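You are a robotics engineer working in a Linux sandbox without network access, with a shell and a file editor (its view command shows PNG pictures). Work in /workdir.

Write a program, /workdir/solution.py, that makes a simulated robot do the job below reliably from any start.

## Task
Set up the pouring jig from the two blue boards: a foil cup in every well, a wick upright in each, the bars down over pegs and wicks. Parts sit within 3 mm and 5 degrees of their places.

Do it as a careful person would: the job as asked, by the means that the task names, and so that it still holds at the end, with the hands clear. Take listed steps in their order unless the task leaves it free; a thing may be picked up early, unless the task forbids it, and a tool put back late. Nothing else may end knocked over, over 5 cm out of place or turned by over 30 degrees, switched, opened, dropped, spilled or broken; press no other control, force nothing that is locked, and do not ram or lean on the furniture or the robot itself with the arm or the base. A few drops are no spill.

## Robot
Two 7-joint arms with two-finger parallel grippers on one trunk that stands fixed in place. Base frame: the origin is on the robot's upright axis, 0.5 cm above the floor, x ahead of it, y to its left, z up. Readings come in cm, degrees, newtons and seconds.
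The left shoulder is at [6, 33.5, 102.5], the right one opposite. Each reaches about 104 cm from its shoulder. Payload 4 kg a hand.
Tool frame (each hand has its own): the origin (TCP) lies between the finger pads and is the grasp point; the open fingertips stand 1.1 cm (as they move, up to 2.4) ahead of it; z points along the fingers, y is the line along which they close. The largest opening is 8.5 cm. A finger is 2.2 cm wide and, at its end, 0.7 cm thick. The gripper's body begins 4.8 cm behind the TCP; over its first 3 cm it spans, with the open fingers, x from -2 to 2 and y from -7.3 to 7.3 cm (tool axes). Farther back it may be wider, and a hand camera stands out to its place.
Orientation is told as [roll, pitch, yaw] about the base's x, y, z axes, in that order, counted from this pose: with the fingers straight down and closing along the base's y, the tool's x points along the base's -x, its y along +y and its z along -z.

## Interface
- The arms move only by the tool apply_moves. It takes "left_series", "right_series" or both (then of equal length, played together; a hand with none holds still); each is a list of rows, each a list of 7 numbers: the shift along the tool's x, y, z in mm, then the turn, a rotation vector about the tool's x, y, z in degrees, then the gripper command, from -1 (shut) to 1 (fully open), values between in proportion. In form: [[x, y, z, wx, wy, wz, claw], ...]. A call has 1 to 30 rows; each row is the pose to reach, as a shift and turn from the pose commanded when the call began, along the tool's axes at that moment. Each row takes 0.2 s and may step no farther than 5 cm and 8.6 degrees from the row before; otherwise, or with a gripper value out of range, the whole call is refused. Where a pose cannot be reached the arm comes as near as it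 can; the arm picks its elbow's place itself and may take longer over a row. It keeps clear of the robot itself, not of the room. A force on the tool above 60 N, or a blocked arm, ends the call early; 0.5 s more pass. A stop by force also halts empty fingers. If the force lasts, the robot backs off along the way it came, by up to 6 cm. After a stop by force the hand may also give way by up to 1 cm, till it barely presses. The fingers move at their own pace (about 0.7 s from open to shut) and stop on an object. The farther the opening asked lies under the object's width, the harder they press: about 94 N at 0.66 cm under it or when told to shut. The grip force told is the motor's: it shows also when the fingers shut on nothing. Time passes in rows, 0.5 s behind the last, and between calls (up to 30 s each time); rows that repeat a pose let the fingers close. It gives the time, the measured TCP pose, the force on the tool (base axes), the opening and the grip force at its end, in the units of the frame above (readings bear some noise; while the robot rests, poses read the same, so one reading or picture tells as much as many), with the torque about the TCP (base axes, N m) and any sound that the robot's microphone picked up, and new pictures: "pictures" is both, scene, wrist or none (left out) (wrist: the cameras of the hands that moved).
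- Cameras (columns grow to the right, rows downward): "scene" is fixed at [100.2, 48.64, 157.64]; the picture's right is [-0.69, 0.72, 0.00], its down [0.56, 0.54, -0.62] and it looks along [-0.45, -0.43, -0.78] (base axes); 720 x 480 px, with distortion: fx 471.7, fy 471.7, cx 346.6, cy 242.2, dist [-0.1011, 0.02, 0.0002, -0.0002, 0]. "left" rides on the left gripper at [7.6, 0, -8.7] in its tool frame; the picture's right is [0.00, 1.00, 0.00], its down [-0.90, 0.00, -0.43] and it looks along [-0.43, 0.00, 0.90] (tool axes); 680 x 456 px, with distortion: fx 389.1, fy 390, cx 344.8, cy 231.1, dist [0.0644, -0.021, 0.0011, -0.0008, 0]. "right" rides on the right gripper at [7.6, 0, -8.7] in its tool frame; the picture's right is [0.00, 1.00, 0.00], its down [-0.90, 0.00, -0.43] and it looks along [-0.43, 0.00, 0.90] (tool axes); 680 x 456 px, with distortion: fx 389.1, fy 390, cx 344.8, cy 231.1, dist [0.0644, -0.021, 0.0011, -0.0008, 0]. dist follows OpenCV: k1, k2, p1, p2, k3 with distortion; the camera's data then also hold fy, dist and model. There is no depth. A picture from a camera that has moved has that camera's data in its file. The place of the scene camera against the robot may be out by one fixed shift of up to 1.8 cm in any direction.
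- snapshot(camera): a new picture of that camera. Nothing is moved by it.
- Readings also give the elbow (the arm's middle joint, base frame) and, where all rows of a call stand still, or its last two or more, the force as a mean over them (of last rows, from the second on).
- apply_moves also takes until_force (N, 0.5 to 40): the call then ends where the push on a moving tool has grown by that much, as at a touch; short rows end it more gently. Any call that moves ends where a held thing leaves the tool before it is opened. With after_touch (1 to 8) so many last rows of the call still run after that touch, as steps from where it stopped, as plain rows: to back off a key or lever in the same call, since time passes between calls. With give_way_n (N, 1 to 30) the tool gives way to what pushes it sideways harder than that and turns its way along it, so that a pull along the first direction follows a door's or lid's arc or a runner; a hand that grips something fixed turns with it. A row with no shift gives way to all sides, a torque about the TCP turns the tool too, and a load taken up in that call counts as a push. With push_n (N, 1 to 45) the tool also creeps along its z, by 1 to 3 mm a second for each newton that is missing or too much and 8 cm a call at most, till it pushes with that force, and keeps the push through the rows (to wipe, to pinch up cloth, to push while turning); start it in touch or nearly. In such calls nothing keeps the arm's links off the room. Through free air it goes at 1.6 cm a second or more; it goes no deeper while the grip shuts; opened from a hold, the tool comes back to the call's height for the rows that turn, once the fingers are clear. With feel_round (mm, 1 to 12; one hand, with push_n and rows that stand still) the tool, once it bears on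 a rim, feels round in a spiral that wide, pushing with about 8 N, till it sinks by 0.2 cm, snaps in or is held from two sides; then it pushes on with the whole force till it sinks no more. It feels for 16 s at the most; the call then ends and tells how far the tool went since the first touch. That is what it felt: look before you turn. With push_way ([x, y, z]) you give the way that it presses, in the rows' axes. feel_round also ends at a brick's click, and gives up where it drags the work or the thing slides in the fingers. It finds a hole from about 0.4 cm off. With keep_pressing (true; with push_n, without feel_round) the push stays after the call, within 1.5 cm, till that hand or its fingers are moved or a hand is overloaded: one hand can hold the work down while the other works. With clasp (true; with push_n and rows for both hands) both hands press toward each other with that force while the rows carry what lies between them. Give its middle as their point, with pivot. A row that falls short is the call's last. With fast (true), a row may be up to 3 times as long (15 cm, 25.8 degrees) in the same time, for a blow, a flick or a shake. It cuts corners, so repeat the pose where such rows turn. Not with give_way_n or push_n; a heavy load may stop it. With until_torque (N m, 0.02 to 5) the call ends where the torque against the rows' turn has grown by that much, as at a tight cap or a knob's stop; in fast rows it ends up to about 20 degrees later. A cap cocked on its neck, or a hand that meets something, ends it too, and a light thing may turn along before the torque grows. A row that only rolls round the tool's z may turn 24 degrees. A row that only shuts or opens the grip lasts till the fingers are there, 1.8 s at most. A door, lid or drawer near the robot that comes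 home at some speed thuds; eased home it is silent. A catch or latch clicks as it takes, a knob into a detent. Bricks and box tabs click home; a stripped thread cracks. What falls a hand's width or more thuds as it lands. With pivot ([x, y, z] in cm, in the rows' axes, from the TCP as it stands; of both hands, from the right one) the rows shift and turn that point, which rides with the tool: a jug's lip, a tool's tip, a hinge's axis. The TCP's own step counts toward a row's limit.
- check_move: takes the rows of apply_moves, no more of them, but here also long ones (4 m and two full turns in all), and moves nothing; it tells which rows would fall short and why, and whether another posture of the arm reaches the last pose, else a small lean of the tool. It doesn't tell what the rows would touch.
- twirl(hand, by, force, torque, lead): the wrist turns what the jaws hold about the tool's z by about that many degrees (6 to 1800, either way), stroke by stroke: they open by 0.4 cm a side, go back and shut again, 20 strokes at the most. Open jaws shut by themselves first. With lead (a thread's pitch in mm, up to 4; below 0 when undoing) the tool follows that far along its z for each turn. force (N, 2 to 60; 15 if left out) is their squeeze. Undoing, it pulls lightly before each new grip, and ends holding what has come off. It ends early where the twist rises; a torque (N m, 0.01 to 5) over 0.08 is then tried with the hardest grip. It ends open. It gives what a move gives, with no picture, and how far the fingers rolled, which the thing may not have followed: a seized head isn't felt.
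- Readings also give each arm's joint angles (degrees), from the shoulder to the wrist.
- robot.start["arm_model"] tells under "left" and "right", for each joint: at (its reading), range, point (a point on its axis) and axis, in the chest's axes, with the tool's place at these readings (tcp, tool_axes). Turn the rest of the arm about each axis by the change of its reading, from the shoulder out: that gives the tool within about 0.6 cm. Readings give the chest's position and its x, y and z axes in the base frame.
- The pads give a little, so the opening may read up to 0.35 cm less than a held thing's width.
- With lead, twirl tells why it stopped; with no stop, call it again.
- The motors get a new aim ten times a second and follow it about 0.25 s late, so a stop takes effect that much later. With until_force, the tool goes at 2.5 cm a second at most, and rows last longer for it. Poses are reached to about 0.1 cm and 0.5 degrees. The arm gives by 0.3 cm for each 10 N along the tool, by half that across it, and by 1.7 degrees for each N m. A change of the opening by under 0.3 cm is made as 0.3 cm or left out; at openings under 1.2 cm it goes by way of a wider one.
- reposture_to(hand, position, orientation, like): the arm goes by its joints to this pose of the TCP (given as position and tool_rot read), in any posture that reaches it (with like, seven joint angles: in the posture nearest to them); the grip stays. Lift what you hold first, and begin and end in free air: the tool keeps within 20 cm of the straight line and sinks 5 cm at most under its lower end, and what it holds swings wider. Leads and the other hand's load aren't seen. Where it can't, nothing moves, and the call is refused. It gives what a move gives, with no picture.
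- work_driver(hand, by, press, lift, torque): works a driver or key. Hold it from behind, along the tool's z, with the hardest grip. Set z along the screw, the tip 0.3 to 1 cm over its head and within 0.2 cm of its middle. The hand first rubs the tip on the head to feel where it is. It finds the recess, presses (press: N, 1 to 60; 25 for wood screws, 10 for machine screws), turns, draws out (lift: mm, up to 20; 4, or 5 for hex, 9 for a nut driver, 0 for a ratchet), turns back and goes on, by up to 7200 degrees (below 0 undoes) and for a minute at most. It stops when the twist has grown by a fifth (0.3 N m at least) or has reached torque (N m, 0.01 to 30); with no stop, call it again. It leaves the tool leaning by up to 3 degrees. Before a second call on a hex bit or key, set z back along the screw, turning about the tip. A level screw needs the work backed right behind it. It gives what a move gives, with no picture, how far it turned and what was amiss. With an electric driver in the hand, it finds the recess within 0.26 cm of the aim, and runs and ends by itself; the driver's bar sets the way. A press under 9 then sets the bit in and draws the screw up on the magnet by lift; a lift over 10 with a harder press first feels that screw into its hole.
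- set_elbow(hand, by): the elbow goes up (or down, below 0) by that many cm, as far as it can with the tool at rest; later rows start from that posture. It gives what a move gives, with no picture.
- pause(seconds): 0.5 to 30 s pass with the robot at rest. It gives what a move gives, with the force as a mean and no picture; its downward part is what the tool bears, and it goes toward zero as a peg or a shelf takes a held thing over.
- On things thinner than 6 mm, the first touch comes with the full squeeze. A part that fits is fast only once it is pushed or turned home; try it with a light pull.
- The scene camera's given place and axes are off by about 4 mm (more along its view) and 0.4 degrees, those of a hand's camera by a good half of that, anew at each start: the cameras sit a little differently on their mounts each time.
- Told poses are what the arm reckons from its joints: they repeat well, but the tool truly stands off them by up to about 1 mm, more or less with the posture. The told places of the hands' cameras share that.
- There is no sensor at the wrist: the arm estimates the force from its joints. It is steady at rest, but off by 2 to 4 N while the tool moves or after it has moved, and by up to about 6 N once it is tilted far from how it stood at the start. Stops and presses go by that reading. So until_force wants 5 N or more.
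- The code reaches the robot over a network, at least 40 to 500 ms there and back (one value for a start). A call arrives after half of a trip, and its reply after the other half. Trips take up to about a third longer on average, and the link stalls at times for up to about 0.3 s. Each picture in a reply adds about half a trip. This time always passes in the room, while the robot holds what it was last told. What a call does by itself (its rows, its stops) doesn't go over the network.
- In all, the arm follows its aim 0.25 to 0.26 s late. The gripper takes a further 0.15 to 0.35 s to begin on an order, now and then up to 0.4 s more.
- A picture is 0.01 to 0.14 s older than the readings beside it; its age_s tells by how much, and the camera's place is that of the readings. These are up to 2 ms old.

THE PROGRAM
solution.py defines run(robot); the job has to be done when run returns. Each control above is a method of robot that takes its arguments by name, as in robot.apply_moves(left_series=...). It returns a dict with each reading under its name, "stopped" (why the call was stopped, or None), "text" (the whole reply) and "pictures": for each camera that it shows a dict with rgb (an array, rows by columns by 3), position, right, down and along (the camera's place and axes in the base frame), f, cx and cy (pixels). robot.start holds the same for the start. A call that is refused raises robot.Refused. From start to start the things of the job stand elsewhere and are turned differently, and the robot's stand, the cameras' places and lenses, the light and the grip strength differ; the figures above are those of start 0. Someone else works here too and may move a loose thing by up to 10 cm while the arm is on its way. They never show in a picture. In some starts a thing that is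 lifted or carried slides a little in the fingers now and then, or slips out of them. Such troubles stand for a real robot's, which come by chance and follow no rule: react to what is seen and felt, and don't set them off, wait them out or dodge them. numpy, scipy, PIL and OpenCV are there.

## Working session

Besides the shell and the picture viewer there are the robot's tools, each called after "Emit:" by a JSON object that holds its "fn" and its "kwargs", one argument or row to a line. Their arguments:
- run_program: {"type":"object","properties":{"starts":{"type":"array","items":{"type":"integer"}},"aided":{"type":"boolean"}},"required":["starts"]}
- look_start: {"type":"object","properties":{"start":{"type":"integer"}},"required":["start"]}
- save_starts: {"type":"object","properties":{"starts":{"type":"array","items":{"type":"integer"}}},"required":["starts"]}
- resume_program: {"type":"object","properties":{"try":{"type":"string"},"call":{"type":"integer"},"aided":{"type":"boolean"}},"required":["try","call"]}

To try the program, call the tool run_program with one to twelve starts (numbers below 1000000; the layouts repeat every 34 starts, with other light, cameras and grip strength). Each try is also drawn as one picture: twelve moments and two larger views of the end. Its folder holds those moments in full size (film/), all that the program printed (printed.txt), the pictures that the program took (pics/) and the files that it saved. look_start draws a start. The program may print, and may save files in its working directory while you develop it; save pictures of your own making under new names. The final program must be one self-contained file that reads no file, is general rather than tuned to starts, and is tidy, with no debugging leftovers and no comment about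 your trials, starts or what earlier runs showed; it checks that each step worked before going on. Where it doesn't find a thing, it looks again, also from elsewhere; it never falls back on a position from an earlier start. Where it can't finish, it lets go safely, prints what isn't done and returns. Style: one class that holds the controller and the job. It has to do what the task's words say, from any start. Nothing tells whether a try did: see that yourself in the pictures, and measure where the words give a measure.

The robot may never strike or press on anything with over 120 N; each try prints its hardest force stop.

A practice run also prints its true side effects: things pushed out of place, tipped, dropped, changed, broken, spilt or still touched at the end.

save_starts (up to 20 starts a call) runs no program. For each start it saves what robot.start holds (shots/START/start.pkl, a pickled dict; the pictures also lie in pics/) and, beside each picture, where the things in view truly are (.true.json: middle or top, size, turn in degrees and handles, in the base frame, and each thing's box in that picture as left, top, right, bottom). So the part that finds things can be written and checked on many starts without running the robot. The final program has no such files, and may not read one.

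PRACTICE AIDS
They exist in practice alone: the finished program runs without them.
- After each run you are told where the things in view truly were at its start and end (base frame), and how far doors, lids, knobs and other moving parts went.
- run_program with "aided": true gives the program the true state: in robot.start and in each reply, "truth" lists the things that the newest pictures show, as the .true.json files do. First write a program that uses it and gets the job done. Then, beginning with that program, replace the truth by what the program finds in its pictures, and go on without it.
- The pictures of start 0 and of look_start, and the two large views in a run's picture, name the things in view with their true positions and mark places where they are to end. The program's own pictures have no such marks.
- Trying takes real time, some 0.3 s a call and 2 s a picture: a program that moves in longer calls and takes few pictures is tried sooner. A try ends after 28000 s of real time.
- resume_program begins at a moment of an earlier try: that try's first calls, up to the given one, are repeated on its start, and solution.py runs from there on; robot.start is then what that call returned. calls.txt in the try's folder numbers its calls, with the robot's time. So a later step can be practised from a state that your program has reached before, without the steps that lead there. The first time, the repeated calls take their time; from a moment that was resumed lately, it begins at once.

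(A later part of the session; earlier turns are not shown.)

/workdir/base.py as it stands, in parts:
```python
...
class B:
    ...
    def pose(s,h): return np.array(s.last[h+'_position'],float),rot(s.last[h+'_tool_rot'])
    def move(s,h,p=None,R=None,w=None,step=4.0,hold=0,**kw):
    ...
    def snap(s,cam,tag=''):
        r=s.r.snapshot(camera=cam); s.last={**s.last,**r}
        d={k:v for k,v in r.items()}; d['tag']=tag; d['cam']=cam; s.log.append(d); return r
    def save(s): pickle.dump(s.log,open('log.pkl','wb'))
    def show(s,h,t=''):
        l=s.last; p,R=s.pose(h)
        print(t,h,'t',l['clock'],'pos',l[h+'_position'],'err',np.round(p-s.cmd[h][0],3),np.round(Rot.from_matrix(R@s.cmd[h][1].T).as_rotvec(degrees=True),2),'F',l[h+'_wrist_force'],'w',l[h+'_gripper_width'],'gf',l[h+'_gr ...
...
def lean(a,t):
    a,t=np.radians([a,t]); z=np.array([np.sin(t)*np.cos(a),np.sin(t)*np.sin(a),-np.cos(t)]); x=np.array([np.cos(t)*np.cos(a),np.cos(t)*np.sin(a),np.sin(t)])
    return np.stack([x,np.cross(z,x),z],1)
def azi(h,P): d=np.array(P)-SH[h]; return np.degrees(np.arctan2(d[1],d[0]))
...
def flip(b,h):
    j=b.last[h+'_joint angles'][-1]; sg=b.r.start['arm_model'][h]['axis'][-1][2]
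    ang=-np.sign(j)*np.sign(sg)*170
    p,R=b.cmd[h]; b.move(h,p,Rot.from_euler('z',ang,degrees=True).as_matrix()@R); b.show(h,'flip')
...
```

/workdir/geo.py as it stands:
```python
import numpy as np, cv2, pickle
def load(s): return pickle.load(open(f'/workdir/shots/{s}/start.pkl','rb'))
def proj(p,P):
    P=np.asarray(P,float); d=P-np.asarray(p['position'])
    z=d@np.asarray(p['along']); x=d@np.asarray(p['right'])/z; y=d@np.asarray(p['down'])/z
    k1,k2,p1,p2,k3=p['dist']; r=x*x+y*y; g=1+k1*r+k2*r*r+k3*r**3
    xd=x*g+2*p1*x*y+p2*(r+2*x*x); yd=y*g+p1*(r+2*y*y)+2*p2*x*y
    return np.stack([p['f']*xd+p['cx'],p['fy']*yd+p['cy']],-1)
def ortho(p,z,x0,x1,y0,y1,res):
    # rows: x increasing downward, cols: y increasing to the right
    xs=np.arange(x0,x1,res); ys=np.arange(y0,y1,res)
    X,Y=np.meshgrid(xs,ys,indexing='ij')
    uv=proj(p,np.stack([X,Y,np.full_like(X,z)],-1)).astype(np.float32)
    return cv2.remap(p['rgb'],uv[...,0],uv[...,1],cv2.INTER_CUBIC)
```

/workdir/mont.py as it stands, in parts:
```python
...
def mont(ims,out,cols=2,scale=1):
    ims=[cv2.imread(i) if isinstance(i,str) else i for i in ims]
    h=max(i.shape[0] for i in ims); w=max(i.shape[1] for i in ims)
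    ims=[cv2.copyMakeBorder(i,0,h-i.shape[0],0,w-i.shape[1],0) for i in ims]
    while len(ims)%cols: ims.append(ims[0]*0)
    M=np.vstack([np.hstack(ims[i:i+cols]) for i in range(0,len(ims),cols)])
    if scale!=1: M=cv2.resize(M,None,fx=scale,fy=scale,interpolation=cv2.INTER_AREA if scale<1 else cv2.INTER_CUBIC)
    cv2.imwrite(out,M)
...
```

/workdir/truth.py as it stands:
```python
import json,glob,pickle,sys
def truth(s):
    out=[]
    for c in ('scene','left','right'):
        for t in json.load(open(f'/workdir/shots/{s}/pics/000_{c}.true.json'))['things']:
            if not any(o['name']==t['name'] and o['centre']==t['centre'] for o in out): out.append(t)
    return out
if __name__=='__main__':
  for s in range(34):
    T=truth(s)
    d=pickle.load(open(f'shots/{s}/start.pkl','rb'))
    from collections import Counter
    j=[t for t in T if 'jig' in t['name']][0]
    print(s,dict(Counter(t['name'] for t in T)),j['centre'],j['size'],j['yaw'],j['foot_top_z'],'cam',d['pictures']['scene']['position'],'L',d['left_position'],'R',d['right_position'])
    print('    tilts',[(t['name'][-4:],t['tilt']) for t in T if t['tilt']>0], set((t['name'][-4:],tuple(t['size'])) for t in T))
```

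```bash
cd /workdir; ls -l --time-style=full-iso runs/015_start4 | cut -c30-; python3 -c "
from truth import *; import numpy as np
d=pickle.load(open('shots/0/start.pkl','rb')); print(d['arm_model']['right'])
print([t for t in truth(14) if t['tilt']>90][0])
for s in range(34):
  W=[t for t in truth(s) if 'wick' in t['name'] and 'bar' not in t['name']]
  r=lambda t:round(float(np.hypot(t['centre'][0]-6,t['centre'][1]+33.5)))
  print(s,min(map(r,W)),max(map(r,W)),[(t['centre'],r(t),t['yaw']) for t in W if t['tilt']>5])
"
cat base.py > solution.py; cat >> solution.py <<'E'
def run(robot):
    b=B(robot); h='right'
    b.move('left',[35,50,110]); b.move(h,[45,-30,105]); flip(b,h)
    def near(r,c):
        cs=[u for u in r['truth'] if 'straight wick' in u['name']]; u=min(cs,key=lambda u:np.linalg.norm(np.array(u['centre'])[:2]-c[:2])); return u
    c=np.array([68.6,-18.7,78.0])
    for tilt in (0,0,15,25,32,40,48):
        base=np.array([c[0],c[1],76.3]); a=azi(h,c)
        R=lean(a,15); tip=base+[0,0,2.3]; p=tip-R[:,2]*2.42
        b.move(h,p+[0,0,4],R,w=1.5); b.snap(h,'pre'); b.move(h,p,R,step=1.5); r=b.move(h,w=0); b.show(h,'grip')
        b.move(h,p+[0,0,2],R,step=1); u=near(b.snap(h,'held'),c); print('held',u['centre'],u['tilt'])
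        loc=R.T@(base-p); R2=lean(a,15+tilt); b2=np.array([68,-18.7,76.3+0.63*np.sin(np.radians(tilt))+0.08]); p2=b2-R2@loc
        b.move(h,p2+[0,0,2],R2); b.move(h,p2,R2,step=0.7); b.move(h,w=2.0); b.move(h,p2-R2[:,2]*3+[0,0,2],R2)
        u=near(b.snap(h,'put'),c); print(tilt,'put',u['centre'],u['tilt']); c=np.array(u['centre'])
        if u['tilt']>5: break
    b.move(h,[50,-20,100],lean(0,0))
    b.move(h,[50,-38,100],lean(0,0))
    h='left'; flip(b,h); b.move(h,[70,25,118],lean(-45,60),w=0); b.snap('scene','side')
    b.move(h,[75,30,122],lean(0,90)); b.snap('scene','top')
    b.save()
E
```

```text
513 1970-01-01 00:00:00.000000000 +0000 calls.txt
096 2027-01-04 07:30:54.222882473 +0000 film
768 1970-01-01 00:00:00.000000000 +0000 film.png
098 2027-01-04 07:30:41.088398921 +0000 log.pkl
096 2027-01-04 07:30:41.076224173 +0000 pics
875 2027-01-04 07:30:37.792085519 +0000 printed.txt
521 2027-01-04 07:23:16.093449888 +0000 solution.py
{'at': [-3.0, 18.5, -40.42, 81.41, 11.94, 84.4, 142.91], 'range': [[-175.0, 175.0], [-126.0, 126.0], [-175.0, 175.0], [2.0, 145.0], [-175.0, 175.0], [-117.0, 117.0], [-175.0, 175.0]], 'point': [[6.0, -33.0, -12.84], [5.97, -33.54, 0.0], [12.6, -34.52, 19.95], [18.9, -34.37, 40.03], [35.08, -21.35, 38.14], [43.48, -14.97, 37.11], [43.48, -14.96, 20.36]], 'axis': [[0.0, 0.0, 1.0], [0.0523, 0.9986, 0.0], [-0.3168, 0.0166, -0.9483], [-0.5742, 0.7925, 0.2057], [-0.7938, -0.6004, 0.0972], [-0.6032, 0.7976, -0.0003], [-0.0004, 0.0, 1.0]], 'slides': [False, False, False, False, False, False, False], 'tcp': [43.48, -14.96, 6.16], 'tool_axes': [[-1.0, -0.0002, -0.0004], [-0.0002, 1.0, 0.0], [0.0004, 0.0, -1.0]]}
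{'name': 'long straight wick', 'centre': [63.0, -44.9, 76.9], 'size': [1.3, 1.2, 3.5], 'yaw': -158.0, 'tilt': 98, 'foot_top_z': [75.9, 77.9], 'box': [306, 405, 319, 423]}
0 53 76 []
1 59 77 [([72.7, 4.8, 77.3], 77, -174.0)]
2 43 61 []
3 52 74 []
4 52 70 [([75.3, -26.0, 76.2], 70, -119.0)]
5 50 74 []
6 45 67 [([71.9, -32.3, 75.9], 66, -95.0)]
7 62 70 [([65.1, -15.9, 77.2], 62, -84.0)]
8 46 64 []
9 45 63 []
10 60 75 []
11 41 64 []
12 42 67 []
13 61 79 []
14 43 62 [([63.0, -44.9, 76.9], 58, -158.0), ([47.9, -25.2, 76.9], 43, 112.0), ([58.2, -12.8, 76.9], 56, -148.0)]
15 46 66 [([63.3, -4.1, 76.6], 64, 161.0)]
16 49 67 [([71.8, -21.8, 75.5], 67, 95.0)]
17 57 77 [([66.2, -7.0, 75.9], 66, 5.0)]
18 46 67 []
19 51 72 [([78.1, -35.9, 76.4], 72, -95.0)]
20 46 72 []
21 61 80 [([83.6, -16.0, 75.9], 80, -108.0)]
22 43 66 []
23 48 67 []
24 56 73 [([70.4, -33.1, 75.5], 64, 156.0)]
25 48 70 []
26 58 73 [([62.7, -9.4, 76.1], 62, 1.0), ([65.2, -9.6, 76.1], 64, 150.0)]
27 52 72 []
28 46 69 [([46.9, -7.8, 76.6], 48, 98.0)]
29 46 60 []
30 48 66 [([60.0, -23.3, 76.8], 55, 20.0)]
31 56 74 []
32 54 71 [([56.5, -10.8, 76.9], 55, -80.0)]
33 51 71 [([66.0, -17.3, 76.0], 62, 25.0), ([74.9, -17.6, 76.0], 71, -157.0)]
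```

Emit:
{"fn": "run_program", "kwargs": {
  "starts": [0],
  "aided": true
}}

```text
start 0: the program ran to its end; ended at 90 s after 76 calls; force stops 0; side effects: none; picture: runs/016_start0/film.png
truly, at the start (base frame, cm): pouring jig middle [70.5, 4.2, 78.2], turned -91.0 degrees; pleated foil cup middle [62.7, 37.6, 77.1], turned -91.0 degrees; pleated foil cup middle [59.2, 32.0, 76.9], turned -25.0 degrees; pleated foil cup middle [62.4, 24.0, 77.1], turned -45.0 degrees; pleated foil cup middle [69.3, 37.5, 77.1], turned -22.0 degrees; pleated foil cup middle [69.1, 30.7, 77.1], turned 1.0 degrees; pleated foil cup middle [71.1, 20.7, 77.1], turned -86.0 degrees; pleated foil cup middle [78.1, 36.8, 77.1], turned -74.0 degrees; pleated foil cup middle [78.3, 24.4, 77.1], turned -55.0 degrees; long straight wick middle [59.6, -12.1, 77.2], turned 73.0 degrees; long straight wick middle [78.1, -11.0, 77.2], turned 36.0 degrees; long straight wick middle [68.6, -18.7, 78.0], turned -17.0 degrees; long straight wick middle [77.2, -16.3, 78.0], turned -43.0 degrees; long straight wick middle [76.8, -22.3, 78.0], turned -129.0 degrees; long straight wick middle [58.6, -30.5, 77.2], turned 9.0 degrees; long straight wick middle [59.2, -22.5, 77.2], turned 153.0 degrees
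truly, at the end (base frame, cm): pouring jig middle [70.5, 4.2, 78.2], turned -91.0 degrees; pleated foil cup middle [62.7, 37.6, 77.1], turned -91.0 degrees; pleated foil cup middle [59.2, 32.0, 76.9], turned -25.0 degrees; pleated foil cup middle [62.4, 24.0, 77.1], turned -45.0 degrees; pleated foil cup middle [69.3, 37.5, 77.1], turned -22.0 degrees; pleated foil cup middle [69.1, 30.7, 77.1], turned 1.0 degrees; pleated foil cup middle [71.1, 20.7, 77.1], turned -86.0 degrees; pleated foil cup middle [78.1, 36.8, 77.1], turned -74.0 degrees; pleated foil cup middle [78.3, 24.4, 77.1], turned -55.0 degrees; long straight wick middle [59.6, -12.1, 77.2], turned 73.0 degrees; long straight wick middle [78.1, -11.0, 77.2], turned 36.0 degrees; long straight wick middle [65.4, -19.3, 76.6], turned -101.0 degrees; long straight wick middle [77.2, -16.3, 78.0], turned -43.0 degrees; long straight wick middle [76.8, -22.3, 78.0], turned -129.0 degrees; long straight wick middle [58.6, -30.5, 77.2], turned 9.0 degrees; long straight wick middle [59.2, -22.5, 77.2], turned 153.0 degrees
flip right t 10.1 pos [44.99, -30.01, 104.96] err [-0.01 -0.01 -0.04] [ 0.08  0.12 -0.  ] F [0.5, -0.7, -0.3] w 8.52 gf 0.0 J [-3.2, 12.4, -9.2, 92.0, 1.9, 76.0, 3.8]
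grip right t 16.9 pos [68.0, -18.77, 80.97] err [0.01  0.074 0.032] [-0.02  0.1   0.2 ] F [2.6, -0.3, 0.2] w 0.2 gf 86.7 J [8.9, 48.3, -6.8, 80.9, 8.3, 36.3, -5.3]
held [68.6, -18.7, 80.0] 0
0 put [68.0, -18.7, 78.0] 0
grip right t 26.2 pos [67.41, -18.84, 80.9] err [ 0.019  0.005 -0.038] [-0.02  0.1   0.07] F [-0.9, -0.7, 1.9] w 0.2 gf 87.3 J [9.1, 47.7, -6.5, 82.4, 8.1, 35.4, -5.3]
held [68.0, -18.7, 80.1] 0
0 put [68.0, -18.7, 78.0] 0
grip right t 35.7 pos [67.43, -18.81, 80.95] err [0.039 0.035 0.012] [-0.02  0.1   0.07] F [1.4, -1.2, 1.1] w 0.2 gf 86.9 J [9.2, 47.7, -6.4, 82.3, 7.9, 35.5, -5.2]
held [67.9, -18.7, 80.1] 0
15 put [68.0, -18.8, 78.0] 0
grip right t 45.4 pos [67.4, -18.91, 80.9] err [ 0.009  0.034 -0.038] [ 0.02 -0.1   0.06] F [2.9, -1.1, 1.9] w 0.2 gf 87.3 J [8.8, 47.6, -6.8, 82.6, 8.5, 35.1, -5.7]
held [68.0, -18.8, 80.0] 0
25 put [68.1, -18.7, 78.0] 0
grip right t 56.0 pos [67.48, -18.83, 80.94] err [-0.011  0.015  0.002] [-0.14  0.17 -0.13] F [1.7, 0.2, 1.2] w 0.2 gf 87.1 J [9.0, 47.8, -6.9, 82.1, 8.7, 35.7, -6.1]
held [68.0, -18.7, 80.0] 0
32 put [68.1, -18.7, 78.0] 0
grip right t 67.3 pos [67.45, -18.82, 80.93] err [-0.041  0.025 -0.008] [ 0.05 -0.19  0.2 ] F [0.8, 0.5, 1.6] w 0.24 gf 86.9 J [8.8, 47.6, -6.9, 82.6, 8.5, 35.0, -5.5]
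held [68.1, -18.7, 80.0] 0
40 put [65.4, -19.3, 76.6] 98
flip left t 85.2 pos [34.99, 49.99, 110.05] err [-0.01 -0.01  0.05] [-0.08  0.12  0.3 ] F [1.3, 0.8, 0.5] w 8.52 gf 0.1 J [-80.6, 8.0, -57.1, 91.7, 6.8, 84.2, 32.6]
```

```bash
cd /workdir; python3 -c "
from geo import *; from mont import mont; from base import *
L=pickle.load(open('runs/016_start0/log.pkl','rb'))
V=[d['pictures'][d['cam']] for d in L]
ims=[V[0]['rgb'][...,::-1],V[1]['rgb'][...,::-1]]
for v,p,R in ((V[-2],[70,25,118],lean(-45,60)),(V[-1],[75,30,122],lean(0,90))):
  I=v['rgb'][...,::-1].copy()
  for q in ([0,0,0],[7.6,0,-8.7],[0,0,-8.7],[0,0,-14.2],[0,0,-31]):
    cv2.circle(I,tuple(np.round(proj(v,p+R@q)).astype(int).tolist()),2,(0,0,255),-1)
  ims.append(I)
mont(ims,'v/r2.png',2)
"
```

```text
(no output)
```

View /workdir/v/r2.png

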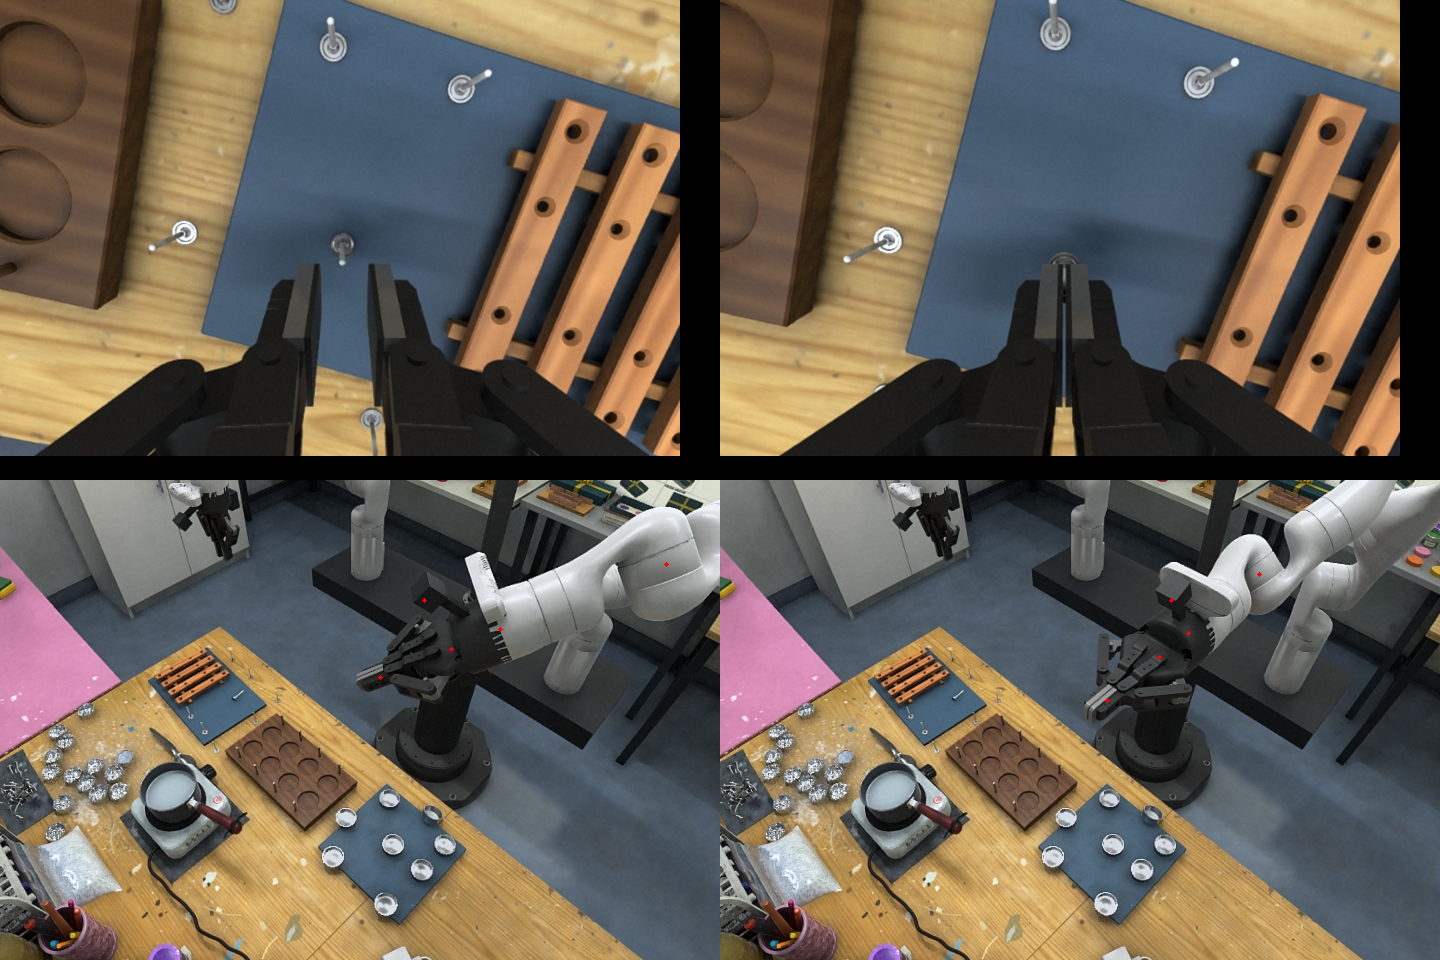

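```bash
cd /workdir; python3 -c "
from geo import *; from mont import mont; from truth import truth
ims=[]
for s in (0,2,3,5):
  d=load(s); T=truth(s); j=[t for t in T if 'jig' in t['name']][0]; z0=j['foot_top_z'][0]; c=j['centre']
  for cam in ('scene','left','right'):
    I=ortho(d['pictures'][cam],z0+15,c[0]-10,c[0]+40,c[1]-35,c[1]+35,0.16)[...,::-1].copy()
    ims.append(I)
mont(ims,'v/r3.png',3)
"
```

```text
(no output)
```

View /workdir/v/r3.png

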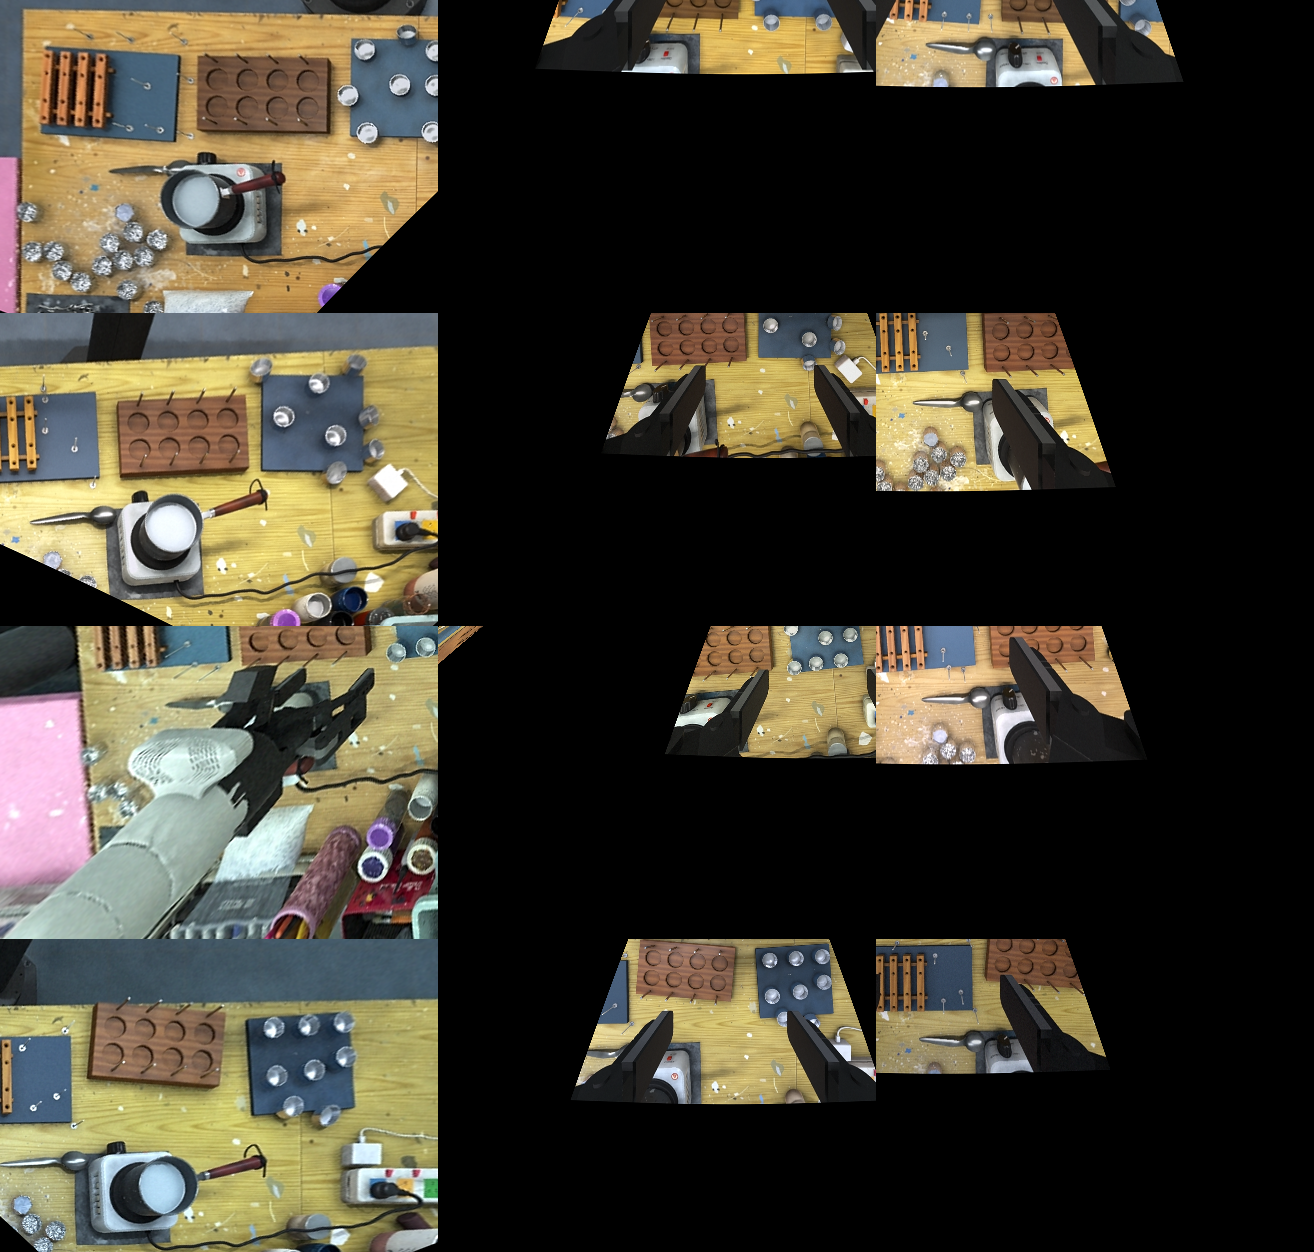

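```bash
cd /workdir; mkdir -p src; cat > src/c0.py <<'E'
import numpy as np, cv2, pickle
from scipy.spatial.transform import Rotation as Rot
SHOULDER={'left':np.array([6,33.5,102.5]),'right':np.array([6,-33.5,102.5])}
DOWN=np.diag([1.,-1.,-1.]); UP=np.array([0,0,1.])
def turn(axis,deg): return Rot.from_rotvec(np.asarray(axis,float)*np.radians(deg)).as_matrix()
def frame(az,out,side=0,spin=0,pre=0): return turn(UP,az)@turn([0,-1,0],out)@turn([1,0,0],side)@turn(UP,spin)@turn([0,-1,0],pre)@DOWN
def azi(h,P): d=np.array(P)-SHOULDER[h]; return np.degrees(np.arctan2(d[1],d[0]))
def reach(h,p,R): return np.linalg.norm(np.array(p)-R[:,2]*31-SHOULDER[h])
def view_pose(h,P,dist,out=0,side=0,spin=0):
    for o in np.arange(out,50,2.5):
        R=frame(azi(h,P),o,side,spin,25.5); p=np.array(P)-R@(np.array([-0.43,0,0.9027])*dist+[7.6,0,-8.7])
        if reach(h,p,R)<71: break
    return p,R
E
cat base.py src/c0.py > solution.py; cat >> solution.py <<'E'
def run(robot):
    b=B(robot)
    T=robot.start['truth']
    b.move('left',[35,50,110],w=8.5); b.move('right',[35,-50,110],w=8.5); flip(b,'left'); flip(b,'right')
    T=b.snap('scene','scene')['truth']
    C=lambda n:np.array([t['centre'] for t in T if n in t['name']])
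    J=C('jig')[0]; cu=(C('cup').min(0)+C('cup').max(0))/2; wi=(C('straight wick').min(0)+C('straight wick').max(0))/2
    wi[1]=C('straight wick')[:,1].max()-15
    def V(h,tag,P,*a):
        b.move(h,*view_pose(h,P,*a),step=4.5); r=b.snap(h,tag); b.log[-1]['pose']=b.pose(h)
        e=np.linalg.norm(b.pose(h)[0]-b.cmd[h][0])
        if e>0.4: print('short',tag,a,round(e,2),[l for l in b.last['text'].split('\n') if not l.startswith(('left_','right_','ch'))]); b.cmd[h]=b.pose(h)
    for h,sg in (('left',1),('right',-1)):
        V(h,'over',[62,22*sg,77],46,0,0,-azi(h,[62,22*sg,77]))
        for a in ((28,0,0,0),(22,0,20,60),(22,-15,0,25),(22,0,-20,-60),(22,25,0,-25),(16,8,0,10)): V(h,'jig',J+[0,0,1],*a)
        if h=='left':
            for a in ((28,0,18,0),(28,0,-18,0),(28,20,0,0)): V(h,'cups',cu,*a)
            for c in C('cup')[:2]: V(h,'cup',c,17,0,0,0)
        else:
            for dy,a in ((7,(26,5,-15)),(7,(26,22,12)),(-7,(26,22,-12)),(-7,(26,0,15))): V(h,'wicks',wi+[0,dy,0],*a,-azi(h,wi))
            V(h,'bars',wi+[0,-6,0],17,0,0,-azi(h,wi))
        b.move(h,[35,50*sg,110],frame(30*sg,10))
    b.save()
E
```

```text
(no output)
```

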